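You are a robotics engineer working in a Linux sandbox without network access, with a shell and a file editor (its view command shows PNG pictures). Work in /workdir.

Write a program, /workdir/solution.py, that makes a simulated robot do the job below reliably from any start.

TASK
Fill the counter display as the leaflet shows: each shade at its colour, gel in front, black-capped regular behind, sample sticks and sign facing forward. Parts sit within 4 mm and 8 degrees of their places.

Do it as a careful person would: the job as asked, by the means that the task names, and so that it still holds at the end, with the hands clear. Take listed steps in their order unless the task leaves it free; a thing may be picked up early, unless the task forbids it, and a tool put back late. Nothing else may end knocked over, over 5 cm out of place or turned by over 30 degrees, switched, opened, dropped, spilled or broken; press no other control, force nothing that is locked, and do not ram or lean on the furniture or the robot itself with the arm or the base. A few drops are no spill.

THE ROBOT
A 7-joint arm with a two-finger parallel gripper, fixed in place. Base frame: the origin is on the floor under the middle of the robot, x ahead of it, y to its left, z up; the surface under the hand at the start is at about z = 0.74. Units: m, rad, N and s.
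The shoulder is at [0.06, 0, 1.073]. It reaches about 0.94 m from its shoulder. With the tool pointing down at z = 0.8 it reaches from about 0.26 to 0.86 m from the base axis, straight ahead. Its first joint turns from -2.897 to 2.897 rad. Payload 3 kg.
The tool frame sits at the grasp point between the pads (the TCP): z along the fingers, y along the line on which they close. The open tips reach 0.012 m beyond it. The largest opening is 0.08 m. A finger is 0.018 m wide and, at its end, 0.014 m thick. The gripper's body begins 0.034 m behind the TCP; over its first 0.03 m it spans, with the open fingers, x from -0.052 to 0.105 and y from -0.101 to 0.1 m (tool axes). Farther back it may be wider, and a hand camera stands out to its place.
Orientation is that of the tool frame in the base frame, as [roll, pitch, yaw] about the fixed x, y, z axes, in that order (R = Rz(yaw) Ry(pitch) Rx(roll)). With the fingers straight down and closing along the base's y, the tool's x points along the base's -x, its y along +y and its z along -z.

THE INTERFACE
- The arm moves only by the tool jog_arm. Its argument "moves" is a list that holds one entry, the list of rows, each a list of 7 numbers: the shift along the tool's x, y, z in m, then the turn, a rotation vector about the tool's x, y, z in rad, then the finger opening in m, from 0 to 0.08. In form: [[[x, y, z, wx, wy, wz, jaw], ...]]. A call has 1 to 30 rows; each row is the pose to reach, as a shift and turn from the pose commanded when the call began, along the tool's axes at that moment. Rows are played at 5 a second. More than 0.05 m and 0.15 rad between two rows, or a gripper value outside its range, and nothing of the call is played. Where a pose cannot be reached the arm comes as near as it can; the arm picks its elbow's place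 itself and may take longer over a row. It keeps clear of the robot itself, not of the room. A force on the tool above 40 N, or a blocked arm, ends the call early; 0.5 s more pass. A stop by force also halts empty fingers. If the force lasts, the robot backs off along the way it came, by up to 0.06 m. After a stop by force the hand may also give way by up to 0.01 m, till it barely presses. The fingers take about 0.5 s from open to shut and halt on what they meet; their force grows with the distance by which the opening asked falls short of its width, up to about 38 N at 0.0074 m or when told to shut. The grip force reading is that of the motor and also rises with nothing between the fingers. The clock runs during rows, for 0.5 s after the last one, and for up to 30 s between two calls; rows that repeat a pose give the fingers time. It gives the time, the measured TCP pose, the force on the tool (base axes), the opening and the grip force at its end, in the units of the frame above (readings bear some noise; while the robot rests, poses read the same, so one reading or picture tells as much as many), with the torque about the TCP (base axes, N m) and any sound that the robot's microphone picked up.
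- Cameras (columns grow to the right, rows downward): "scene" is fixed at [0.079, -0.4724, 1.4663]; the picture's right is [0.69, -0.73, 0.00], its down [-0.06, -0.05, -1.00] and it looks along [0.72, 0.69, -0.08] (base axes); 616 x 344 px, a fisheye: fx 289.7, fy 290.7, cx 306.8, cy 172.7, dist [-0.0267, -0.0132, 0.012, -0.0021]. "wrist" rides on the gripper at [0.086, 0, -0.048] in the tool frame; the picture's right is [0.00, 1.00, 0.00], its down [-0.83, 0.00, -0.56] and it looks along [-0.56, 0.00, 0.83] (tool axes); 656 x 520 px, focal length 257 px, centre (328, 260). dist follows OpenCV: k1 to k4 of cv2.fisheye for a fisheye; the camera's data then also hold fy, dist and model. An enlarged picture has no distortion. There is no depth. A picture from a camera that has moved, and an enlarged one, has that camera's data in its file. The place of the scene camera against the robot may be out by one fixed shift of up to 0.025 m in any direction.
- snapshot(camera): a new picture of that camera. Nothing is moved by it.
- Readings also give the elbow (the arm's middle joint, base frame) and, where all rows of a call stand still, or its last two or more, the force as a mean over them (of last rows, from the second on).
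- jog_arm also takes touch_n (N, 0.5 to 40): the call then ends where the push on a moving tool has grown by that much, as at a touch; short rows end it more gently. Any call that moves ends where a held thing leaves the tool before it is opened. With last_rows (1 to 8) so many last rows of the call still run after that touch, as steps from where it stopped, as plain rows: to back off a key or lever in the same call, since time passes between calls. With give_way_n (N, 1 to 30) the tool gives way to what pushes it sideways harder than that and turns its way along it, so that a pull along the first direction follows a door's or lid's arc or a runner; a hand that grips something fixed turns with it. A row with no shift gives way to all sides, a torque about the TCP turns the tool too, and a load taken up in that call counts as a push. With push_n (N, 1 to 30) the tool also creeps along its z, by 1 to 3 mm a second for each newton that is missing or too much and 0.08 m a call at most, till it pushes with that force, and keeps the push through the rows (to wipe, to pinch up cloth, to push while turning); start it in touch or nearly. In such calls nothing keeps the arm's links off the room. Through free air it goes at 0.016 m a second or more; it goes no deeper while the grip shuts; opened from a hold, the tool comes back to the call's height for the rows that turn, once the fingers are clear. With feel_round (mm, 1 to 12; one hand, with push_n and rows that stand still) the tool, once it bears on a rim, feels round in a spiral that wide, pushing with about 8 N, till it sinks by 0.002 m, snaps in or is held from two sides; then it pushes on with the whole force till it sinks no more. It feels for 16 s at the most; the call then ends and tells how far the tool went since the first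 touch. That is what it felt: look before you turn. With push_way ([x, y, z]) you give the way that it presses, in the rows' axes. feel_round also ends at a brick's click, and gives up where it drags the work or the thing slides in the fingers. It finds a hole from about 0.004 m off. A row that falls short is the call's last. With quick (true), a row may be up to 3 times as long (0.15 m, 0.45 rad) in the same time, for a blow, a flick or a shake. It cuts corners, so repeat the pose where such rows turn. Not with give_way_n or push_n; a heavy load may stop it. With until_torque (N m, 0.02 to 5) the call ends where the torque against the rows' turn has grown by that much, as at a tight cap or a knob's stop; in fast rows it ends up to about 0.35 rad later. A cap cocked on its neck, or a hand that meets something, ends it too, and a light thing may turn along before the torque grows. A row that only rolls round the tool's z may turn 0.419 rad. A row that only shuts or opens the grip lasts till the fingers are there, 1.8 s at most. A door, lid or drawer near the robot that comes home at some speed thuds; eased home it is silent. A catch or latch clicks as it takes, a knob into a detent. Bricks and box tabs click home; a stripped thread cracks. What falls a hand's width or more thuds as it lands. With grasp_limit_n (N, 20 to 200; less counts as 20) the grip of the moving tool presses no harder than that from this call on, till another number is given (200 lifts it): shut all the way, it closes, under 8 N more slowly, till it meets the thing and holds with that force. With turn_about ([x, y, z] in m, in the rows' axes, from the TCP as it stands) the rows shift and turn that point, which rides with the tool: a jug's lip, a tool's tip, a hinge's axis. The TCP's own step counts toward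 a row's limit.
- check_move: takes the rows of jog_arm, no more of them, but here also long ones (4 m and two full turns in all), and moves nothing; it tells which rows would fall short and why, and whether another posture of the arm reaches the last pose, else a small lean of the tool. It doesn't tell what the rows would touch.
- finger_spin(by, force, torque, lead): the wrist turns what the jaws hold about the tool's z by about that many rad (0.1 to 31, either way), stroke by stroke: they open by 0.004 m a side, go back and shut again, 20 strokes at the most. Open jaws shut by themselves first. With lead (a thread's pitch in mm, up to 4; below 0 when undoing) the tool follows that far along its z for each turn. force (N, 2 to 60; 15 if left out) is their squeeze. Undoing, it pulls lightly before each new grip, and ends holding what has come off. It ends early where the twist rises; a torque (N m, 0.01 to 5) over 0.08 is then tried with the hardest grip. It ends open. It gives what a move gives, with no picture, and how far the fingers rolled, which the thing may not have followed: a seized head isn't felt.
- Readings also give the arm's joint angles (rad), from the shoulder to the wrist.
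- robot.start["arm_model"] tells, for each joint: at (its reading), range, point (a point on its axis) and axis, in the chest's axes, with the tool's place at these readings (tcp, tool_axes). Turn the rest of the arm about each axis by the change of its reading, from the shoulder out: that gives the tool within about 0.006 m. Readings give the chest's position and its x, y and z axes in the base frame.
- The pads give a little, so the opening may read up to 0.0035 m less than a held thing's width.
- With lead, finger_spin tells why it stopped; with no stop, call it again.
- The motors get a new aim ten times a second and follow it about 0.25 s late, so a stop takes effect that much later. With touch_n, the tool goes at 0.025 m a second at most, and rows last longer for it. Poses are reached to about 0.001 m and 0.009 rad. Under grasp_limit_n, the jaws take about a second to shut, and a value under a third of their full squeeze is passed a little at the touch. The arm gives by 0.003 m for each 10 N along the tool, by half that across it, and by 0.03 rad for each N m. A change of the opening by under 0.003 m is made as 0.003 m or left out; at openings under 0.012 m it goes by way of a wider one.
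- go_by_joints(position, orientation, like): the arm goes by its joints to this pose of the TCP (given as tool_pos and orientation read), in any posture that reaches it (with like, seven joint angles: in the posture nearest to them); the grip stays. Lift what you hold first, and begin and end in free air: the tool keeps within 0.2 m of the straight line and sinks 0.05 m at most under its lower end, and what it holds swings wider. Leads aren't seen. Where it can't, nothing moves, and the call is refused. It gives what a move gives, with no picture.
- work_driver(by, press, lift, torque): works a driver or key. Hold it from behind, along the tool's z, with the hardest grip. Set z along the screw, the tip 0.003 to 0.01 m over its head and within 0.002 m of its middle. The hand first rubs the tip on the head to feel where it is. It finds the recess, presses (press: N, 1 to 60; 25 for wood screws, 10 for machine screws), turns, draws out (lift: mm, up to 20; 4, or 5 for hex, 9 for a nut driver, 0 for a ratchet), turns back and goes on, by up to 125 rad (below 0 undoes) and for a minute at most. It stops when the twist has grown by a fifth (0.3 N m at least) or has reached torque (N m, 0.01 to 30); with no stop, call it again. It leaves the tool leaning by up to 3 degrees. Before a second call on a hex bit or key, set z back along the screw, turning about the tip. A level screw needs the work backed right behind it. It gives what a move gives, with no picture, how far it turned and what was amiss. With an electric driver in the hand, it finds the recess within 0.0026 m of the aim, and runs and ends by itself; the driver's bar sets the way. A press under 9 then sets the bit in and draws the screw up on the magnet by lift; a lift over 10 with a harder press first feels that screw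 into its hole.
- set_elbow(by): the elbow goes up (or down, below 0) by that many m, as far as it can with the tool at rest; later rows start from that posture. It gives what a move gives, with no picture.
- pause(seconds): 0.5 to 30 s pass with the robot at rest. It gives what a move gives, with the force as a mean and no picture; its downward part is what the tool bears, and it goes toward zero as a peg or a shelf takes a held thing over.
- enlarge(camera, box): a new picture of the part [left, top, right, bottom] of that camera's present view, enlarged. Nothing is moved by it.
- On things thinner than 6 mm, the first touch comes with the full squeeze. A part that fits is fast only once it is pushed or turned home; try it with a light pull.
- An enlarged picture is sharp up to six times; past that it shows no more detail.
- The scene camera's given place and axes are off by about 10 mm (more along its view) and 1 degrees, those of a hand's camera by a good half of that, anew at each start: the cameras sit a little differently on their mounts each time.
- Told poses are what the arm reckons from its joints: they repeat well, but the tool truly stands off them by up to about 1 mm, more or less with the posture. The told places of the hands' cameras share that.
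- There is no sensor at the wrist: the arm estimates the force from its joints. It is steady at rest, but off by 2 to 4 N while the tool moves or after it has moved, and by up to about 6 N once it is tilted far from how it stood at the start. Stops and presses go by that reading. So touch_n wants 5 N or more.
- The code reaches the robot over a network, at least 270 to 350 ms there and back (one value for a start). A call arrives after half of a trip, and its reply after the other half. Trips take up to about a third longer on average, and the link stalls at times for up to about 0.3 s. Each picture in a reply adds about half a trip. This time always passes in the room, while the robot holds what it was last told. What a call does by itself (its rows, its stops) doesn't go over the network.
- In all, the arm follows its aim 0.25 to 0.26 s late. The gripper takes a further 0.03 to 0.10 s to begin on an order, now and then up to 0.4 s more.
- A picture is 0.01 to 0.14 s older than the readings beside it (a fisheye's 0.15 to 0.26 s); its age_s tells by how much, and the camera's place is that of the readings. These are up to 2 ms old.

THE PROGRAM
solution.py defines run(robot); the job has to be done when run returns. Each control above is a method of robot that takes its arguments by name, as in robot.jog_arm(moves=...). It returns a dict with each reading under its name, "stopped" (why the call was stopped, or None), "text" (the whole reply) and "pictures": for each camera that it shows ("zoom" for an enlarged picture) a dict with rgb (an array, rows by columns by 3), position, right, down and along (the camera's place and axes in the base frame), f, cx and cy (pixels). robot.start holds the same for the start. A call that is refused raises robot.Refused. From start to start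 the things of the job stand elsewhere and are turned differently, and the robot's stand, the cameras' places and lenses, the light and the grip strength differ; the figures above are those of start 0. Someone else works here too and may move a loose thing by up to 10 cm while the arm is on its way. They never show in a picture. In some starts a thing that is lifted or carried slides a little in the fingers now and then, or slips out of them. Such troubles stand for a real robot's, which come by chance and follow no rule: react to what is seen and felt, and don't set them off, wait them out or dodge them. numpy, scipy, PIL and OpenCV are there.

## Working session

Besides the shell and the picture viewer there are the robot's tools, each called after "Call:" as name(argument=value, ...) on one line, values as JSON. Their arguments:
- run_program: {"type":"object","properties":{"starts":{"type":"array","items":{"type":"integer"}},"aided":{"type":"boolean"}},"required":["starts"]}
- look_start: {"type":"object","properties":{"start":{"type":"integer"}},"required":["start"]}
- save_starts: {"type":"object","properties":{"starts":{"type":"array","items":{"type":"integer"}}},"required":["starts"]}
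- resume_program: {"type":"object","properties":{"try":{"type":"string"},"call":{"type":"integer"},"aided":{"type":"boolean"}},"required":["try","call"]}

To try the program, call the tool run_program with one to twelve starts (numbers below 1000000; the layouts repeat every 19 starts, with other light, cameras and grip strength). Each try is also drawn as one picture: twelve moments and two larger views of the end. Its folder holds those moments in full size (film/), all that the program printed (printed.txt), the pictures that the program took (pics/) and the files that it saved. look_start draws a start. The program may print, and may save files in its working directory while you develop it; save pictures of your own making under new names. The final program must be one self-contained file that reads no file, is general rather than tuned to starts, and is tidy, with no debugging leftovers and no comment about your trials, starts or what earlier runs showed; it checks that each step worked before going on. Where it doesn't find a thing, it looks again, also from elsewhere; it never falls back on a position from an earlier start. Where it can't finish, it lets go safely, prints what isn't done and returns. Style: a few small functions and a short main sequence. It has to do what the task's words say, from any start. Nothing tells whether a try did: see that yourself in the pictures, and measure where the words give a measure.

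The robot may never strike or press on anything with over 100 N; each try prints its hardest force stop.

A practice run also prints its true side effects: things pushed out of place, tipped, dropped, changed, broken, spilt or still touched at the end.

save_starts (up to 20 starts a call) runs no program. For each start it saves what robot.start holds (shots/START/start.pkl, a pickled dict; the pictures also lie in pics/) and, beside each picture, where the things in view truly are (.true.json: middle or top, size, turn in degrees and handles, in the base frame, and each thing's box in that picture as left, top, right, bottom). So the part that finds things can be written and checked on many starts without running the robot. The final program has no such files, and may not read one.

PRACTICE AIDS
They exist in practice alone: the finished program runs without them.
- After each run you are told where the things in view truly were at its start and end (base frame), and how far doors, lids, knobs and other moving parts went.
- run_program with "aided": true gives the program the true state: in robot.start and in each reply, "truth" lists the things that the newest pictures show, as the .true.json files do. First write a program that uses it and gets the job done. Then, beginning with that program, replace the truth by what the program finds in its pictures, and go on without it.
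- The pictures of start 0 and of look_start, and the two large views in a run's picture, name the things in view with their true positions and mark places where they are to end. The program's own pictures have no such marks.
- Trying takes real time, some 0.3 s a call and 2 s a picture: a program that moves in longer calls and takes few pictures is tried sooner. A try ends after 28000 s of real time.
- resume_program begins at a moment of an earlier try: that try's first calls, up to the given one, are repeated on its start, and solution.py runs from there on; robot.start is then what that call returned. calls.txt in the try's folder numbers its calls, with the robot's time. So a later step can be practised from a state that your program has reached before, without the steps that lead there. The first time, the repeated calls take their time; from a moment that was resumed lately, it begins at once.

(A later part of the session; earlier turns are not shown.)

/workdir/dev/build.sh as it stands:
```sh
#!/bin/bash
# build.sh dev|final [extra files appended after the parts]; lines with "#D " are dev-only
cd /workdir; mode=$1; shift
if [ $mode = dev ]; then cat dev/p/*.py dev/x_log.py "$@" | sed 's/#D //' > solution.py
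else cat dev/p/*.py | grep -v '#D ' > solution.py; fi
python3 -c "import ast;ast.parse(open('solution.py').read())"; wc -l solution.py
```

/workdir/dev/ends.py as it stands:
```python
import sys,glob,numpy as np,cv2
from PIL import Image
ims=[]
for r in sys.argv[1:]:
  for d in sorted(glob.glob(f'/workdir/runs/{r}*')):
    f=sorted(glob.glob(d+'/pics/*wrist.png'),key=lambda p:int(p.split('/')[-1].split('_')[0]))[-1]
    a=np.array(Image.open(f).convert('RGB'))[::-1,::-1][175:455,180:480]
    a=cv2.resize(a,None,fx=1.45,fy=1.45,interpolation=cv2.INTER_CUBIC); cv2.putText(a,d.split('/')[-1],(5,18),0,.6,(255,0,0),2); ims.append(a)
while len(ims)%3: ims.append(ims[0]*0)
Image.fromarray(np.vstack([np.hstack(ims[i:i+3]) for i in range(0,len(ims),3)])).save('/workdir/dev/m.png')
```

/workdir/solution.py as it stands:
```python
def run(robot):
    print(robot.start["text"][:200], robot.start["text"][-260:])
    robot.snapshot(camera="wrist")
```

Call:
resume_program(try="036_start299", call=291, aided=true)

```text
start 299: the program ran to its end; ended at 615 s after 1 calls; force stops 0; side effects: none; picture: runs/044_start299/film.png
truly, at the start (base frame, m): stepped counter display middle [0.24, 0.624, 0.774], turned 0.0 degrees; pink gel tester middle [0.433, 0.532, 0.787], turned -81.0 degrees; pink regular tester middle [0.035, 0.69, 0.79], turned 0.0 degrees; orange gel tester middle [0.608, 0.56, 0.779], turned 131.0 degrees; orange regular tester middle [-0.028, 0.625, 0.79], turned 34.0 degrees; yellow gel tester middle [0.029, 0.529, 0.787], turned -159.0 degrees; yellow regular tester middle [0.558, 0.481, 0.782], turned 30.0 degrees; green gel tester middle [-0.043, 0.692, 0.787], turned -148.0 degrees; green regular tester middle [0.604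, 0.688, 0.756], turned -89.0 degrees; blue gel tester middle [0.079, 0.452, 0.755], turned 5.0 degrees; blue regular tester middle [0.445, 0.69, 0.79], turned 17.0 degrees; purple gel tester middle [0.031, 0.59, 0.787], turned -18.0 degrees; purple regular tester middle [0.477, 0.445, 0.782], turned 44.0 degrees; green header sign middle [0.24, 0.777, 0.818], turned 0.0 degrees
truly, at the end (base frame, m): stepped counter display middle [0.24, 0.624, 0.774], turned 0.0 degrees; pink gel tester middle [0.433, 0.532, 0.787], turned -81.0 degrees; pink regular tester middle [0.129, 0.617, 0.818], turned 60.0 degrees; orange gel tester middle [0.608, 0.56, 0.779], turned 131.0 degrees; orange regular tester middle [0.173, 0.617, 0.818], turned -41.0 degrees; yellow gel tester middle [0.029, 0.529, 0.787], turned -159.0 degrees; yellow regular tester middle [0.217, 0.617, 0.818], turned -14.0 degrees; green gel tester middle [-0.043, 0.692, 0.787], turned -148.0 degrees; green regular tester middle [0.478, 0.385, 0.755], turned 88.0 degrees; blue gel tester middle [0.079, 0.452, 0.755], turned 5.0 degrees; blue regular tester middle [0.305, 0.617, 0.818], turned 62.0 degrees; purple gel tester middle [0.031, 0.59, 0.787], turned -18.0 degrees; purple regular tester middle [0.349, 0.616, 0.818], turned 29.0 degrees; green header sign middle [0.241, 0.692, 0.854], turned 0.0 degrees; tester parts board middle [0.24, 0.665, 0.752], turned 0.0 degrees
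time_s: 614.4
tool_pos: [0.458, 0.4041, 0.7708]
orientation: [-3.121, -0.782, -0.742]
wrist_force: [0.1, 0.5, -2.5]
ft_torque: [0.01, -0.07, 0.21]
width: 0.0313
gripper_force: 0.1
joint angles: [1.094 2.967]
chest position: [-0.0001, 0.0001, 1.073]
chest axes: [[1.0, 0.0, 0.0], [0.0, 1.0, 0.0], [0.0, 0.0, 1.0]]
stopped in row 9: the force on the tool changed by as much as was asked; the commanded pose now lies on the row's line, as far along as the tool got
```

Call:
resume_program(try="036_start303", call=283, aided=true)

```text
start 303: the program ran to its end; ended at 637 s after 1 calls; force stops 1, the hardest at 40 N; side effects: cd regular green is still touched; picture: runs/045_start303/film.png
truly, at the start (base frame, m): stepped counter display middle [0.541, 0.413, 0.774], turned -45.0 degrees; pink gel tester middle [0.568, 0.176, 0.779], turned -26.0 degrees; pink regular tester middle [0.442, 0.605, 0.79], turned -45.0 degrees; pink sample stick middle [0.803, 0.353, 0.798], turned -45.0 degrees; orange gel tester middle [0.744, 0.068, 0.779], turned -79.0 degrees; orange regular tester middle [0.32, 0.543, 0.79], turned -29.0 degrees; orange sample stick middle [0.48, 0.675, 0.798], turned -45.0 degrees; yellow gel tester middle [0.441, 0.254, 0.779], turned 35.0 degrees; yellow regular tester middle [0.621, 0.098, 0.756], turned 135.0 degrees; yellow sample stick middle [0.833, 0.322, 0.798], turned -45.0 degrees; green gel tester middle [0.396, 0.675, 0.787], turned 172.0 degrees; green regular tester middle [0.849, 0.188, 0.754], turned 4.0 degrees; green sample stick middle [0.511, 0.645, 0.798], turned -45.0 degrees; blue gel tester middle [0.396, 0.559, 0.787], turned -62.0 degrees; blue regular tester middle [0.732, 0.315, 0.79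], turned -28.0 degrees; blue sample stick middle [0.45, 0.706, 0.798], turned -45.0 degrees
truly, at the end (base frame, m): stepped counter display middle [0.541, 0.413, 0.774], turned -45.0 degrees; pink gel tester middle [0.568, 0.176, 0.779], turned -26.0 degrees; pink regular tester middle [0.458, 0.487, 0.818], turned 15.0 degrees; pink sample stick middle [0.486, 0.515, 0.834], turned -45.0 degrees; orange gel tester middle [0.399, 0.33, 0.779], turned -19.0 degrees; orange regular tester middle [0.489, 0.455, 0.818], turned -105.0 degrees; orange sample stick middle [0.517, 0.484, 0.834], turned -45.0 degrees; yellow gel tester middle [0.441, 0.254, 0.779], turned 35.0 degrees; yellow regular tester middle [0.52, 0.424, 0.818], turned -92.0 degrees; yellow sample stick middle [0.549, 0.453, 0.834], turned -45.0 degrees; green gel tester middle [0.396, 0.675, 0.787], turned 172.0 degrees; green regular tester middle [0.258, 0.412, 0.873], turned -62.0 degrees; green sample stick middle [0.579, 0.421, 0.834], turned -45.0 degrees; blue gel tester middle [0.396, 0.559, 0.787], turned -62.0 degrees; blue regular tester middle [0.732, 0.315, 0.79], turned -28.0 degrees; blue sample stick middle [0.61, 0.39, 0.834], turned -45.0 degrees
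time_s: 636.3
tool_pos: [0.2559, 0.4148, 0.9018]
orientation: [3.126, 0.543, -0.906]
wrist_force: [-0.3, -2.4, 0.0]
ft_torque: [0.03, 0.22, -0.11]
width: 0.0173
gripper_force: 27.5
joint angles: [0.81 , 0.6, -2.072]
elbow: [0.1079, 0.0781, 1.387]
joints allow a turn about the tool's z of: [4.014, -1.571]
chest position: [0.0001, -0.0002, 1.073]
chest axes: [[1.0, 0.0, -0.0001], [0.0, 1.0, 0.0001], [0.0001, -0.0001, 1.0]]
stops so far: 1, the hardest at 40 N
```

```bash
cd /workdir; dev/build.sh final; cp solution.py dev/final_d.py; diff dev/final_c.py dev/final_d.py; awk 'length>130' solution.py | wc -l; grep -n -i -E "#D|debug|trial|start [0-9]|truth|open\(|pickle" solution.py; python -m pyflakes solution.py 2>&1 | head
```

```text
1443 solution.py
1028c1028,1029
<         part.askew = part.seated and part is self.sign and lean_of(place) > rad(1.9)
---
>         top = carry(inv(seat) @ place, UP * part.length)
>         part.askew = part.seated and part is self.sign and abs(top[1]) > 3.3 * MM
1130c1131
<             arm.grip(0, grasp_limit_n=20)
---
>         arm.grip(0, grasp_limit_n=20)  # the fingers meet the part slowly, and only then squeeze
0
python3.13: No module named pyflakes
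```

Call:
run_program(starts=[304,305,306,307,308,309,310,311,312,313,314,315])

```text
start 304: the program ran to its end; ended at 901 s after 423 calls; force stops 0; side effects: none; picture: runs/046_start304/film.png
truly, at the start (base frame, m): stepped counter display middle [0.541, 0.413, 0.774], turned -45.0 degrees; pink gel tester middle [0.54, 0.128, 0.779], turned 71.0 degrees; pink regular tester middle [0.442, 0.605, 0.79], turned -45.0 degrees; pink sample stick middle [0.803, 0.353, 0.798], turned -45.0 degrees; orange gel tester middle [0.624, 0.144, 0.779], turned 80.0 degrees; orange regular tester middle [0.281, 0.678, 0.756], turned -133.0 degrees; orange sample stick middle [0.48, 0.675, 0.798], turned -45.0 degrees; yellow gel tester middle [0.318, 0.392, 0.779], turned -21.0 degrees; yellow regular tester middle [0.721, 0.101, 0.782], turned -115.0 degrees; yellow sample stick middle [0.833, 0.322, 0.798], turned -45.0 degrees; green gel tester middle [0.385, 0.672, 0.787], turned -132.0 degrees; green regular tester middle [0.776, 0.27, 0.79], turned -62.0 degrees; green sample stick middle [0.511, 0.645, 0.798], turned -45.0 degrees; blue gel tester middle [0.396, 0.559, 0.787], turned -62.0 degrees; blue regular tester middle [0.722, 0.326, 0.79], turned -131.0 degrees; blue sample stick middle [0.45, 0.706, 0.798], turned -45.0 degrees
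truly, at the end (base frame, m): stepped counter display middle [0.541, 0.413, 0.774], turned -45.0 degrees; pink gel tester middle [0.424, 0.452, 0.797], turned 11.0 degrees; pink regular tester middle [0.458, 0.486, 0.818], turned 15.0 degrees; pink sample stick middle [0.487, 0.515, 0.834], turned -45.0 degrees; orange gel tester middle [0.455, 0.421, 0.797], turned 5.0 degrees; orange regular tester middle [0.489, 0.454, 0.818], turned 69.0 degrees; orange sample stick middle [0.518, 0.484, 0.834], turned -45.0 degrees; yellow gel tester middle [0.486, 0.39, 0.797], turned -126.0 degrees; yellow regular tester middle [0.521, 0.424, 0.818], turned -40.0 degrees; yellow sample stick middle [0.549, 0.452, 0.834], turned -45.0 degrees; green gel tester middle [0.518, 0.358, 0.797], turned 152.0 degrees; green regular tester middle [0.552, 0.393, 0.818], turned -123.0 degrees; green sample stick middle [0.58, 0.422, 0.834], turned -45.0 degrees; blue gel tester middle [0.548, 0.328, 0.797], turned 43.0 degrees; blue regular tester middle [0.582, 0.362, 0.818], turned 169.0 degrees; blue sample stick middle [0.611, 0.39, 0.834], turned -45.0 degrees
The display is filled.

start 305: the program ran to its end; ended at 834 s after 374 calls; force stops 0; side effects: none; picture: runs/046_start305/film.png
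truly, at the start (base frame, m): stepped counter display middle [0.611, 0.343, 0.774], turned -45.0 degrees; pink gel tester middle [0.665, 0.119, 0.779], turned 77.0 degrees; pink regular tester middle [0.513, 0.534, 0.79], turned -45.0 degrees; pink sample stick middle [0.873, 0.282, 0.798], turned -45.0 degrees; orange gel tester middle [0.769, 0.116, 0.787], turned 130.0 degrees; orange regular tester middle [0.422, 0.532, 0.79], turned -11.0 degrees; orange sample stick middle [0.551, 0.605, 0.798], turned -45.0 degrees; yellow gel tester middle [0.353, 0.318, 0.779], turned -139.0 degrees; yellow regular tester middle [0.718, -0.008, 0.782], turned 66.0 degrees; yellow sample stick middle [0.904, 0.252, 0.798], turned -45.0 degrees; green gel tester middle [0.468, 0.578, 0.787], turned -79.0 degrees; green regular tester middle [0.864, 0.189, 0.79], turned 121.0 degrees; green sample stick middle [0.581, 0.574, 0.798], turned -45.0 degrees; blue gel tester middle [0.429, 0.432, 0.787], turned -151.0 degrees; blue regular tester middle [0.803, 0.244, 0.79], turned -28.0 degrees; blue sample stick middle [0.52, 0.635, 0.798], turned -45.0 degrees
truly, at the end (base frame, m): stepped counter display middle [0.611, 0.343, 0.774], turned -45.0 degrees; pink gel tester middle [0.494, 0.381, 0.797], turned 152.0 degrees; pink regular tester middle [0.528, 0.416, 0.818], turned 14.0 degrees; pink sample stick middle [0.557, 0.445, 0.834], turned -45.0 degrees; orange gel tester middle [0.526, 0.35, 0.797], turned 85.0 degrees; orange regular tester middle [0.559, 0.385, 0.818], turned -131.0 degrees; orange sample stick middle [0.588, 0.413, 0.834], turned -45.0 degrees; yellow gel tester middle [0.557, 0.32, 0.797], turned 132.0 degrees; yellow regular tester middle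 [0.59, 0.354, 0.818], turned -24.0 degrees; yellow sample stick middle [0.62, 0.382, 0.834], turned -45.0 degrees; green gel tester middle [0.588, 0.289, 0.797], turned -109.0 degrees; green regular tester middle [0.622, 0.322, 0.818], turned -178.0 degrees; green sample stick middle [0.65, 0.351, 0.834], turned -45.0 degrees; blue gel tester middle [0.619, 0.257, 0.797], turned -61.0 degrees; blue regular tester middle [0.653, 0.291, 0.818], turned -58.0 degrees; blue sample stick middle [0.682, 0.32, 0.834], turned -45.0 degrees
The display is filled.

start 306: the program ran to its end; ended at 1078 s after 484 calls; force stops 0; side effects: none; picture: runs/046_start306/film.png
truly, at the start (base frame, m): stepped counter display middle [0.541, 0.413, 0.774], turned -45.0 degrees; pink gel tester middle [0.636, 0.209, 0.787], turned -151.0 degrees; pink regular tester middle [0.442, 0.605, 0.79], turned -45.0 degrees; pink sample stick middle [0.803, 0.353, 0.798], turned -45.0 degrees; orange gel tester middle [0.795, 0.169, 0.779], turned -135.0 degrees; orange regular tester middle [0.351, 0.603, 0.79], turned -11.0 degrees; orange sample stick middle [0.48, 0.675, 0.798], turned -45.0 degrees; yellow gel tester middle [0.334, 0.429, 0.779], turned 165.0 degrees; yellow regular tester middle [0.722, 0.108, 0.782], turned -11.0 degrees; yellow sample stick middle [0.833, 0.322, 0.798], turned -45.0 degrees; green gel tester middle [0.336, 0.71, 0.761], turned -131.0 degrees; green regular tester middle [0.831, 0.207, 0.782], turned -30.0 degrees; green sample stick middle [0.511, 0.645, 0.798], turned -45.0 degrees; blue gel tester middle [0.396, 0.559, 0.787], turned -62.0 degrees; blue regular tester middle [0.732, 0.315, 0.79], turned -28.0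 degrees; blue sample stick middle [0.45, 0.706, 0.798], turned -45.0 degrees
truly, at the end (base frame, m): stepped counter display middle [0.541, 0.413, 0.774], turned -45.0 degrees; pink gel tester middle [0.424, 0.452, 0.797], turned 134.0 degrees; pink regular tester middle [0.457, 0.486, 0.818], turned 15.0 degrees; pink sample stick middle [0.487, 0.515, 0.834], turned -45.0 degrees; orange gel tester middle [0.455, 0.421, 0.797], turned 165.0 degrees; orange regular tester middle [0.489, 0.455, 0.818], turned -86.0 degrees; orange sample stick middle [0.518, 0.484, 0.834], turned -45.0 degrees; yellow gel tester middle [0.486, 0.389, 0.797], turned 62.0 degrees; yellow regular tester middle [0.52, 0.423, 0.818], turned -71.0 degrees; yellow sample stick middle [0.549, 0.453, 0.834], turned -45.0 degrees; green gel tester middle [0.517, 0.358, 0.797], turned -92.0 degrees; green regular tester middle [0.551, 0.392, 0.818], turned 0.0 degrees; green sample stick middle [0.58, 0.422, 0.834], turned -45.0 degrees; blue gel tester middle [0.548, 0.327, 0.797], turned 28.0 degrees; blue regular tester middle [0.582, 0.36, 0.818], turned -58.0 degrees; blue sample stick middle [0.611, 0.39, 0.834], turned -45.0 degrees
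yellow gel: the yellow gel is not where it was
The display is filled.

start 307: the program ran to its end; ended at 942 s after 432 calls; force stops 0; side effects: none; picture: runs/046_start307/film.png
truly, at the start (base frame, m): stepped counter display middle [0.541, 0.413, 0.774], turned -45.0 degrees; pink gel tester middle [0.608, 0.136, 0.779], turned -62.0 degrees; pink regular tester middle [0.442, 0.605, 0.79], turned -45.0 degrees; pink sample stick middle [0.803, 0.353, 0.798], turned -45.0 degrees; orange gel tester middle [0.729, 0.11, 0.779], turned 3.0 degrees; orange regular tester middle [0.296, 0.682, 0.754], turned 9.0 degrees; orange sample stick middle [0.48, 0.675, 0.798], turned -45.0 degrees; yellow gel tester middle [0.305, 0.403, 0.779], turned -94.0 degrees; yellow regular tester middle [0.67, 0.081, 0.782], turned -96.0 degrees; yellow sample stick middle [0.833, 0.322, 0.798], turned -45.0 degrees; green gel tester middle [0.418, 0.667, 0.787], turned 84.0 degrees; green regular tester middle [0.776, 0.27, 0.79], turned -62.0 degrees; green sample stick middle [0.511, 0.645, 0.798], turned -45.0 degrees; blue gel tester middle [0.396, 0.559, 0.787], turned -62.0 degrees; blue regular tester middle [0.732, 0.315, 0.79], turned -28.0 degrees; blue sample stick middle [0.45, 0.706, 0.798], turned -45.0 degrees
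truly, at the end (base frame, m): stepped counter display middle [0.541, 0.413, 0.774], turned -45.0 degrees; pink gel tester middle [0.425, 0.452, 0.797], turned -92.0 degrees; pink regular tester middle [0.458, 0.485, 0.818], turned 14.0 degrees; pink sample stick middle [0.487, 0.515, 0.834], turned -45.0 degrees; orange gel tester middle [0.455, 0.421, 0.797], turned -72.0 degrees; orange regular tester middle [0.49, 0.454, 0.818], turned 141.0 degrees; orange sample stick middle [0.518, 0.483, 0.834], turned -45.0 degrees; yellow gel tester middle [0.487, 0.389, 0.797], turned -169.0 degrees; yellow regular tester middle [0.52, 0.423, 0.818], turned -20.0 degrees; yellow sample stick middle [0.549, 0.452, 0.834], turned -45.0 degrees; green gel tester middle [0.517, 0.358, 0.797], turned 83.0 degrees; green regular tester middle [0.551, 0.392, 0.818], turned 13.0 degrees; green sample stick middle [0.58, 0.421, 0.834], turned -45.0 degrees; blue gel tester middle [0.549, 0.327, 0.797], turned 14.0 degrees; blue regular tester middle [0.583, 0.361, 0.818], turned -43.0 degrees; blue sample stick middle [0.611, 0.39, 0.834], turned -45.0 degrees
The display is filled.

start 308: the program ran to its end; ended at 1300 s after 575 calls; force stops 0; side effects: none; picture: runs/046_start308/film.png
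truly, at the start (base frame, m): stepped counter display middle [0.624, -0.186, 0.774], turned -91.0 degrees; pink gel tester middle [0.62, -0.391, 0.787], turned -91.0 degrees; pink regular tester middle [0.694, 0.018, 0.79], turned -91.0 degrees; pink sample stick middle [0.762, -0.417, 0.798], turned -91.0 degrees; orange gel tester middle [0.44, -0.513, 0.779], turned 145.0 degrees; orange regular tester middle [0.632, 0.095, 0.79], turned 15.0 degrees; orange sample stick middle [0.771, 0.039, 0.798], turned -91.0 degrees; yellow gel tester middle [0.564, 0.02, 0.787], turned -125.0 degrees; yellow regular tester middle [0.632, -0.536, 0.782], turned 179.0 degrees; yellow sample stick middle [0.761, -0.46, 0.798], turned -91.0 degrees; green gel tester middle [0.699, 0.104, 0.787], turned -126.0 degrees; green regular tester middle [0.693, -0.544, 0.782], turned -25.0 degrees; green sample stick middle [0.77, -0.004, 0.798], turned -91.0 degrees; blue gel tester middle [0.632, 0.009, 0.787], turned -24.0 degrees; blue regular tester middle [0.685, -0.392, 0.79], turned -74.0 degrees; blue sample stick middle [0.772, 0.082, 0.798], turned -91.0 degrees
truly, at the end (base frame, m): stepped counter display middle [0.624, -0.186, 0.774], turned -91.0 degrees; pink gel tester middle [0.571, -0.075, 0.797], turned -171.0 degrees; pink regular tester middle [0.619, -0.076, 0.818], turned -46.0 degrees; pink sample stick middle [0.66, -0.076, 0.834], turned -91.0 degrees; orange gel tester middle [0.57, -0.119, 0.797], turned -141.0 degrees; orange regular tester middle [0.617, -0.12, 0.818], turned -60.0 degrees; orange sample stick middle [0.659, -0.121, 0.834], turned -91.0 degrees; yellow gel tester middle [0.569, -0.164, 0.797], turned -170.0 degrees; yellow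 regular tester middle [0.617, -0.164, 0.818], turned -152.0 degrees; yellow sample stick middle [0.658, -0.165, 0.834], turned -91.0 degrees; green gel tester middle [0.568, -0.207, 0.797], turned 174.0 degrees; green regular tester middle [0.615, -0.208, 0.818], turned -9.0 degrees; green sample stick middle [0.657, -0.208, 0.834], turned -91.0 degrees; blue gel tester middle [0.567, -0.25, 0.797], turned -55.0 degrees; blue regular tester middle [0.615, -0.252, 0.818], turned -89.0 degrees; blue sample stick middle [0.656, -0.252, 0.834], turned -91.0 degrees
pink gel: the arm was stopped (stopped in row 4: the held thing left the tool; the commanded pose is now the measured one)
yellow gel: the arm was stopped (stopped in row 4: the held thing left the tool; the commanded pose is now the measured one)
The display is filled.

start 309: the program ran to its end; ended at 895 s after 402 calls; force stops 0; side effects: none; picture: runs/046_start309/film.png
truly, at the start (base frame, m): stepped counter display middle [0.625, -0.09, 0.774], turned -90.0 degrees; pink gel tester middle [0.665, -0.417, 0.779], turned -28.0 degrees; pink regular tester middle [0.69, 0.115, 0.79], turned -90.0 degrees; pink sample stick middle [0.767, -0.318, 0.798], turned -90.0 degrees; orange gel tester middle [0.483, -0.447, 0.779], turned -4.0 degrees; orange regular tester middle [0.652, 0.196, 0.79], turned 64.0 degrees; orange sample stick middle [0.767, 0.138, 0.798], turned -90.0 degrees; yellow gel tester middle [0.56, 0.115, 0.787], turned -124.0 degrees; yellow regular tester middle [0.631, -0.355, 0.79], turned 162.0 degrees; yellow sample stick middle [0.767, -0.361, 0.798], turned -90.0 degrees; green gel tester middle [0.724, 0.178, 0.787], turned 46.0 degrees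; green regular tester middle [0.69, -0.358, 0.79], turned -107.0 degrees; green sample stick middle [0.767, 0.095, 0.798], turned -90.0 degrees; blue gel tester middle [0.625, 0.115, 0.787], turned -107.0 degrees; blue regular tester middle [0.69, -0.295, 0.79], turned -73.0 degrees; blue sample stick middle [0.767, 0.181, 0.798], turned -90.0 degrees
truly, at the end (base frame, m): stepped counter display middle [0.625, -0.09, 0.774], turned -90.0 degrees; pink gel tester middle [0.569, 0.021, 0.797], turned 47.0 degrees; pink regular tester middle [0.617, 0.021, 0.818], turned -30.0 degrees; pink sample stick middle [0.658, 0.021, 0.834], turned -90.0 degrees; orange gel tester middle [0.569, -0.024, 0.797], turned -35.0 degrees; orange regular tester middle [0.617, -0.024, 0.818], turned -41.0 degrees; orange sample stick middle [0.658, -0.024, 0.834], turned -90.0 degrees; yellow gel tester middle [0.569, -0.068, 0.797], turned -63.0 degrees; yellow regular tester middle [0.617, -0.068, 0.818], turned 117.0 degrees; yellow sample stick middle [0.658, -0.067, 0.834], turned -90.0 degrees; green gel tester middle [0.569, -0.112, 0.797], turned 16.0 degrees; green regular tester middle [0.617, -0.112, 0.818], turned 178.0 degrees; green sample stick middle [0.658, -0.111, 0.834], turned -90.0 degrees; blue gel tester middle [0.569, -0.155, 0.797], turned -2.0 degrees; blue regular tester middle [0.617, -0.156, 0.818], turned -73.0 degrees; blue sample stick middle [0.658, -0.155, 0.834], turned -90.0 degrees
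The display is filled.

start 310: the program ran to its end; ended at 1209 s after 563 calls; force stops 0; side effects: none; picture: runs/046_start310/film.png
truly, at the start (base frame, m): stepped counter display middle [0.625, -0.14, 0.774], turned -90.0 degrees; pink gel tester middle [0.448, -0.386, 0.779], turned -134.0 degrees; pink regular tester middle [0.69, 0.065, 0.79], turned -90.0 degrees; orange gel tester middle [0.629, -0.43, 0.787], turned -95.0 degrees; orange regular tester middle [0.464, 0.007, 0.782], turned 105.0 degrees; orange sample stick middle [0.767, 0.088, 0.798], turned -90.0 degrees; yellow gel tester middle [0.56, 0.065, 0.787], turned -124.0 degrees; yellow regular tester middle [0.554, -0.513, 0.756], turned -179.0 degrees; green gel tester middle [0.734, 0.227, 0.756], turned -1.0 degrees; green regular tester middle [0.689, -0.429, 0.79], turned 24.0 degrees; green sample stick middle [0.767, 0.045, 0.798], turned -90.0 degrees; blue gel tester middle [0.625, 0.065, 0.787], turned -107.0 degrees; blue regular tester middle [0.69, -0.345, 0.79], turned -73.0 degrees; blue sample stick middle [0.767, 0.131, 0.798], turned -90.0 degrees; purple gel tester middle [0.538, 0.13, 0.787], turned 152.0 degrees; purple regular tester middle [0.55, -0.343, 0.79], turned -70.0 degrees
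truly, at the end (base frame, m): stepped counter display middle [0.625, -0.14, 0.774], turned -90.0 degrees; pink gel tester middle [0.57, -0.03, 0.797], turned -165.0 degrees; pink regular tester middle [0.617, -0.03, 0.818], turned -30.0 degrees; pink sample stick middle [0.658, -0.03, 0.834], turned -90.0 degrees; orange gel tester middle [0.57, -0.074, 0.797], turned 178.0 degrees; orange regular tester middle [0.617, -0.074, 0.818], turned -46.0 degrees; orange sample stick middle [0.658, -0.074, 0.834], turned -90.0 degrees; yellow gel tester middle [0.57, -0.118, 0.797], turned -64.0 degrees; yellow regular tester middle [0.617, -0.118, 0.818], turned -71.0 degrees; yellow sample stick middle [0.658, -0.118, 0.834], turned -90.0 degrees; green gel tester middle [0.569, -0.163, 0.797], turned 132.0 degrees; green regular tester middle [0.617, -0.163, 0.818], turned 9.0 degrees; green sample stick middle [0.658, -0.162, 0.834], turned -90.0 degrees; blue gel tester middle [0.569, -0.206, 0.797], turned -17.0 degrees; blue regular tester middle [0.618, -0.207, 0.818], turned -148.0 degrees; blue sample stick middle [0.658, -0.206, 0.834], turned -90.0 degrees
orange gel: the arm was stopped (stopped in row 5: the held thing left the tool; the commanded pose is now the measured one)
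The display is filled.

start 311: the program ran to its end; ended at 1233 s after 563 calls; force stops 0; side effects: none; picture: runs/046_start311/film.png
truly, at the start (base frame, m): stepped counter display middle [0.541, 0.413, 0.774], turned -45.0 degrees; pink gel tester middle [0.686, 0.269, 0.787], turned -45.0 degrees; pink regular tester middle [0.442, 0.605, 0.79], turned -45.0 degrees; pink sample stick middle [0.803, 0.353, 0.798], turned -45.0 degrees; orange gel tester middle [0.673, 0.061, 0.755], turned 37.0 degrees; orange regular tester middle [0.333, 0.53, 0.79], turned 17.0 degrees; orange sample stick middle [0.48, 0.675, 0.798], turned -45.0 degrees; yellow gel tester middle [0.292, 0.402, 0.779], turned -101.0 degrees; yellow regular tester middle [0.737, 0.1, 0.782], turned 21.0 degrees; yellow sample stick middle [0.833, 0.322, 0.798], turned -45.0 degrees; green gel tester middle [0.397, 0.649, 0.787], turned -79.0 degrees; green regular tester middle [0.776, 0.27, 0.79], turned -62.0 degrees; green sample stick middle [0.511, 0.645, 0.798], turned -45.0 degrees; blue gel tester middle [0.396, 0.559, 0.787], turned -62.0 degrees; blue regular tester middle [0.732, 0.315, 0.79], turned -28.0 degrees; blue sample stick middle [0.45, 0.706, 0.798], turned -45.0 degrees
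truly, at the end (base frame, m): stepped counter display middle [0.541, 0.413, 0.774], turned -45.0 degrees; pink gel tester middle [0.423, 0.452, 0.797], turned -121.0 degrees; pink regular tester middle [0.457, 0.486, 0.818], turned 15.0 degrees; pink sample stick middle [0.486, 0.515, 0.834], turned -45.0 degrees; orange gel tester middle [0.454, 0.421, 0.797], turned 48.0 degrees; orange regular tester middle [0.488, 0.455, 0.818], turned -10.0 degrees; orange sample stick middle [0.518, 0.484, 0.834], turned -45.0 degrees; yellow gel tester middle [0.485, 0.39, 0.797], turned 165.0 degrees; yellow regular tester middle [0.519, 0.423, 0.818], turned 97.0 degrees; yellow sample stick middle [0.548, 0.453, 0.834], turned -45.0 degrees; green gel tester middle [0.516, 0.358, 0.797], turned -170.0 degrees; green regular tester middle [0.55, 0.392, 0.818], turned -122.0 degrees; green sample stick middle [0.58, 0.422, 0.834], turned -45.0 degrees; blue gel tester middle [0.547, 0.327, 0.797], turned 13.0 degrees; blue regular tester middle [0.582, 0.361, 0.818], turned -58.0 degrees; blue sample stick middle [0.61, 0.39, 0.834], turned -45.0 degrees
orange regular: the arm was stopped (stopped in row 12: the held thing left the tool; the commanded pose is now the measured one)
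The display is filled.

start 312: the program ran to its end; ended at 904 s after 423 calls; force stops 0; side effects: none; picture: runs/046_start312/film.png
truly, at the start (base frame, m): stepped counter display middle [0.541, 0.413, 0.774], turned -45.0 degrees; pink gel tester middle [0.686, 0.269, 0.787], turned -45.0 degrees; pink regular tester middle [0.442, 0.605, 0.79], turned -45.0 degrees; pink sample stick middle [0.803, 0.353, 0.798], turned -45.0 degrees; orange gel tester middle [0.759, 0.133, 0.779], turned 27.0 degrees; orange regular tester middle [0.351, 0.603, 0.79], turned -11.0 degrees; orange sample stick middle [0.48, 0.675, 0.798], turned -45.0 degrees; yellow gel tester middle [0.38, 0.537, 0.787], turned -162.0 degrees; yellow regular tester middle [0.703, 0.087, 0.782], turned 142.0 degrees; yellow sample stick middle [0.833, 0.322, 0.798], turned -45.0 degrees; green gel tester middle [0.397, 0.649, 0.787], turned -79.0 degrees; green regular tester middle [0.841, 0.178, 0.754], turned 61.0 degrees; green sample stick middle [0.511, 0.645, 0.798], turned -45.0 degrees; blue gel tester middle [0.324, 0.412, 0.779], turned 110.0 degrees; blue regular tester middle [0.766, 0.289, 0.79], turned 88.0 degrees; blue sample stick middle [0.45, 0.706, 0.798], turned -45.0 degrees
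truly, at the end (base frame, m): stepped counter display middle [0.541, 0.413, 0.774], turned -45.0 degrees; pink gel tester middle [0.423, 0.452, 0.797], turned -120.0 degrees; pink regular tester middle [0.457, 0.485, 0.818], turned 15.0 degrees; pink sample stick middle [0.486, 0.515, 0.834], turned -45.0 degrees; orange gel tester middle [0.454, 0.421, 0.797], turned -47.0 degrees; orange regular tester middle [0.488, 0.455, 0.818], turned -86.0 degrees; orange sample stick middle [0.517, 0.484, 0.834], turned -45.0 degrees; yellow gel tester middle [0.486, 0.389, 0.797], turned -116.0 degrees; yellow regular tester middle [0.519, 0.423, 0.818], turned 127.0 degrees; yellow sample stick middle [0.549, 0.453, 0.834], turned -45.0 degrees; green gel tester middle [0.516, 0.358, 0.797], turned -140.0 degrees; green regular tester middle [0.551, 0.392, 0.818], turned 118.0 degrees; green sample stick middle [0.58, 0.422, 0.834], turned -45.0 degrees; blue gel tester middle [0.547, 0.327, 0.797], turned 20.0 degrees; blue regular tester middle [0.581, 0.361, 0.818], turned 58.0 degrees; blue sample stick middle [0.611, 0.39, 0.834], turned -45.0 degrees
The display is filled.

start 313: the program ran to its end; ended at 991 s after 447 calls; force stops 0; side effects: none; picture: runs/046_start313/film.png
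truly, at the start (base frame, m): stepped counter display middle [0.625, -0.09, 0.774], turned -90.0 degrees; pink gel tester middle [0.411, -0.296, 0.779], turned -126.0 degrees; pink regular tester middle [0.69, 0.115, 0.79], turned -90.0 degrees; pink sample stick middle [0.767, -0.318, 0.798], turned -90.0 degrees; orange gel tester middle [0.625, -0.358, 0.787], turned -124.0 degrees; orange regular tester middle [0.626, 0.197, 0.79], turned 15.0 degrees; orange sample stick middle [0.767, 0.138, 0.798], turned -90.0 degrees; yellow gel tester middle [0.56, 0.115, 0.787], turned -124.0 degrees; yellow regular tester middle [0.508, -0.439, 0.782], turned -64.0 degrees; yellow sample stick middle [0.767, -0.361, 0.798], turned -90.0 degrees; green gel tester middle [0.742, 0.279, 0.756], turned 178.0 degrees; green regular tester middle [0.693, -0.423, 0.782], turned -167.0 degrees; green sample stick middle [0.767, 0.095, 0.798], turned -90.0 degrees; blue gel tester middle [0.625, 0.115, 0.787], turned -107.0 degrees; blue regular tester middle [0.69, -0.295, 0.79], turned -73.0 degrees; blue sample stick middle [0.767, 0.181, 0.798], turned -90.0 degrees
truly, at the end (base frame, m): stepped counter display middle [0.625, -0.09, 0.774], turned -90.0 degrees; pink gel tester middle [0.569, 0.019, 0.797], turned 159.0 degrees; pink regular tester middle [0.616, 0.02, 0.818], turned -31.0 degrees; pink sample stick middle [0.658, 0.02, 0.834], turned -90.0 degrees; orange gel tester middle [0.569, -0.024, 0.797], turned -49.0 degrees; orange regular tester middle [0.618, -0.024, 0.818], turned -59.0 degrees; orange sample stick middle [0.658, -0.024, 0.834], turned -90.0 degrees; yellow gel tester middle [0.57, -0.068, 0.797], turned -64.0 degrees; yellow regular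 tester middle [0.617, -0.068, 0.818], turned -139.0 degrees; yellow sample stick middle [0.658, -0.068, 0.834], turned -90.0 degrees; green gel tester middle [0.569, -0.113, 0.797], turned 142.0 degrees; green regular tester middle [0.617, -0.113, 0.818], turned -137.0 degrees; green sample stick middle [0.658, -0.112, 0.834], turned -90.0 degrees; blue gel tester middle [0.569, -0.157, 0.797], turned -32.0 degrees; blue regular tester middle [0.616, -0.156, 0.818], turned -118.0 degrees; blue sample stick middle [0.658, -0.156, 0.834], turned -90.0 degrees
The display is filled.

start 314: the program ran to its end; ended at 869 s after 394 calls; force stops 0; side effects: none; picture: runs/046_start314/film.png
truly, at the start (base frame, m): stepped counter display middle [0.541, 0.413, 0.774], turned -45.0 degrees; pink gel tester middle [0.588, 0.179, 0.779], turned -3.0 degrees; pink regular tester middle [0.442, 0.605, 0.79], turned -45.0 degrees; pink sample stick middle [0.803, 0.353, 0.798], turned -45.0 degrees; orange gel tester middle [0.587, 0.089, 0.779], turned -112.0 degrees; orange regular tester middle [0.331, 0.496, 0.79], turned -104.0 degrees; orange sample stick middle [0.48, 0.675, 0.798], turned -45.0 degrees; yellow gel tester middle [0.302, 0.411, 0.779], turned 97.0 degrees; yellow regular tester middle [0.802, 0.144, 0.782], turned -156.0 degrees; yellow sample stick middle [0.833, 0.322, 0.798], turned -45.0 degrees; green gel tester middle [0.397, 0.649, 0.787], turned -79.0 degrees; green regular tester middle [0.799, 0.262, 0.79], turned -166.0 degrees; green sample stick middle [0.511, 0.645, 0.798], turned -45.0 degrees; blue gel tester middle [0.396, 0.559, 0.787], turned -62.0 degrees; blue regular tester middle [0.732, 0.315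, 0.79], turned -28.0 degrees; blue sample stick middle [0.45, 0.706, 0.798], turned -45.0 degrees
truly, at the end (base frame, m): stepped counter display middle [0.541, 0.413, 0.774], turned -45.0 degrees; pink gel tester middle [0.423, 0.452, 0.797], turned -79.0 degrees; pink regular tester middle [0.456, 0.486, 0.818], turned 15.0 degrees; pink sample stick middle [0.487, 0.515, 0.834], turned -45.0 degrees; orange gel tester middle [0.454, 0.421, 0.797], turned -143.0 degrees; orange regular tester middle [0.488, 0.455, 0.818], turned -165.0 degrees; orange sample stick middle [0.518, 0.484, 0.834], turned -45.0 degrees; yellow gel tester middle [0.485, 0.389, 0.797], turned 6.0 degrees; yellow regular tester middle [0.519, 0.423, 0.818], turned -80.0 degrees; yellow sample stick middle [0.548, 0.452, 0.834], turned -45.0 degrees; green gel tester middle [0.517, 0.359, 0.797], turned 176.0 degrees; green regular tester middle [0.55, 0.392, 0.818], turned -166.0 degrees; green sample stick middle [0.58, 0.422, 0.834], turned -45.0 degrees; blue gel tester middle [0.548, 0.328, 0.797], turned 42.0 degrees; blue regular tester middle [0.581, 0.362, 0.818], turned -43.0 degrees; blue sample stick middle [0.611, 0.391, 0.834], turned -45.0 degrees
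The display is filled.

start 315: the program ran to its end; ended at 930 s after 414 calls; force stops 0; side effects: none; picture: runs/046_start315/film.png
truly, at the start (base frame, m): stepped counter display middle [0.611, 0.343, 0.774], turned -45.0 degrees; pink gel tester middle [0.716, 0.169, 0.787], turned 144.0 degrees; pink regular tester middle [0.513, 0.534, 0.79], turned -45.0 degrees; pink sample stick middle [0.873, 0.282, 0.798], turned -45.0 degrees; orange gel tester middle [0.801, 0.153, 0.787], turned -79.0 degrees; orange regular tester middle [0.422, 0.532, 0.79], turned -11.0 degrees; orange sample stick middle [0.551, 0.605, 0.798], turned -45.0 degrees; yellow gel tester middle [0.377, 0.308, 0.779], turned -142.0 degrees; yellow regular tester middle [0.781, 0.028, 0.782], turned -104.0 degrees; yellow sample stick middle [0.904, 0.252, 0.798], turned -45.0 degrees; green gel tester middle [0.468, 0.578, 0.787], turned -79.0 degrees; green regular tester middle [0.907, 0.14, 0.782], turned 11.0 degrees; green sample stick middle [0.581, 0.574, 0.798], turned -45.0 degrees; blue gel tester middle [0.467, 0.488, 0.787], turned -62.0 degrees; blue regular tester middle [0.803, 0.244, 0.79], turned -28.0 degrees; blue sample stick middle [0.52, 0.635, 0.798], turned -45.0 degrees
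truly, at the end (base frame, m): stepped counter display middle [0.612, 0.343, 0.774], turned -45.0 degrees; pink gel tester middle [0.495, 0.381, 0.797], turned 69.0 degrees; pink regular tester middle [0.529, 0.415, 0.818], turned 14.0 degrees; pink sample stick middle [0.558, 0.444, 0.834], turned -45.0 degrees; orange gel tester middle [0.526, 0.349, 0.797], turned -140.0 degrees; orange regular tester middle [0.56, 0.384, 0.818], turned 169.0 degrees; orange sample stick middle [0.589, 0.413, 0.834], turned -45.0 degrees; yellow gel tester middle [0.557, 0.319, 0.797], turned 114.0 degrees; yellow regular tester middle [0.591, 0.353, 0.818], turned -88.0 degrees; yellow sample stick middle [0.62, 0.382, 0.834], turned -45.0 degrees; green gel tester middle [0.588, 0.288, 0.797], turned -154.0 degrees; green regular tester middle [0.622, 0.321, 0.818], turned 41.0 degrees; green sample stick middle [0.651, 0.35, 0.834], turned -45.0 degrees; blue gel tester middle [0.619, 0.256, 0.797], turned 42.0 degrees; blue regular tester middle [0.654, 0.29, 0.818], turned -43.0 degrees; blue sample stick middle [0.682, 0.319, 0.834], turned -45.0 degrees
yellow gel: the yellow gel is not where it was
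The display is filled.
```

```bash
cd /workdir; python dev/ends.py 046_; cmp solution.py dev/final_d.py && echo same
```

```text
same
```

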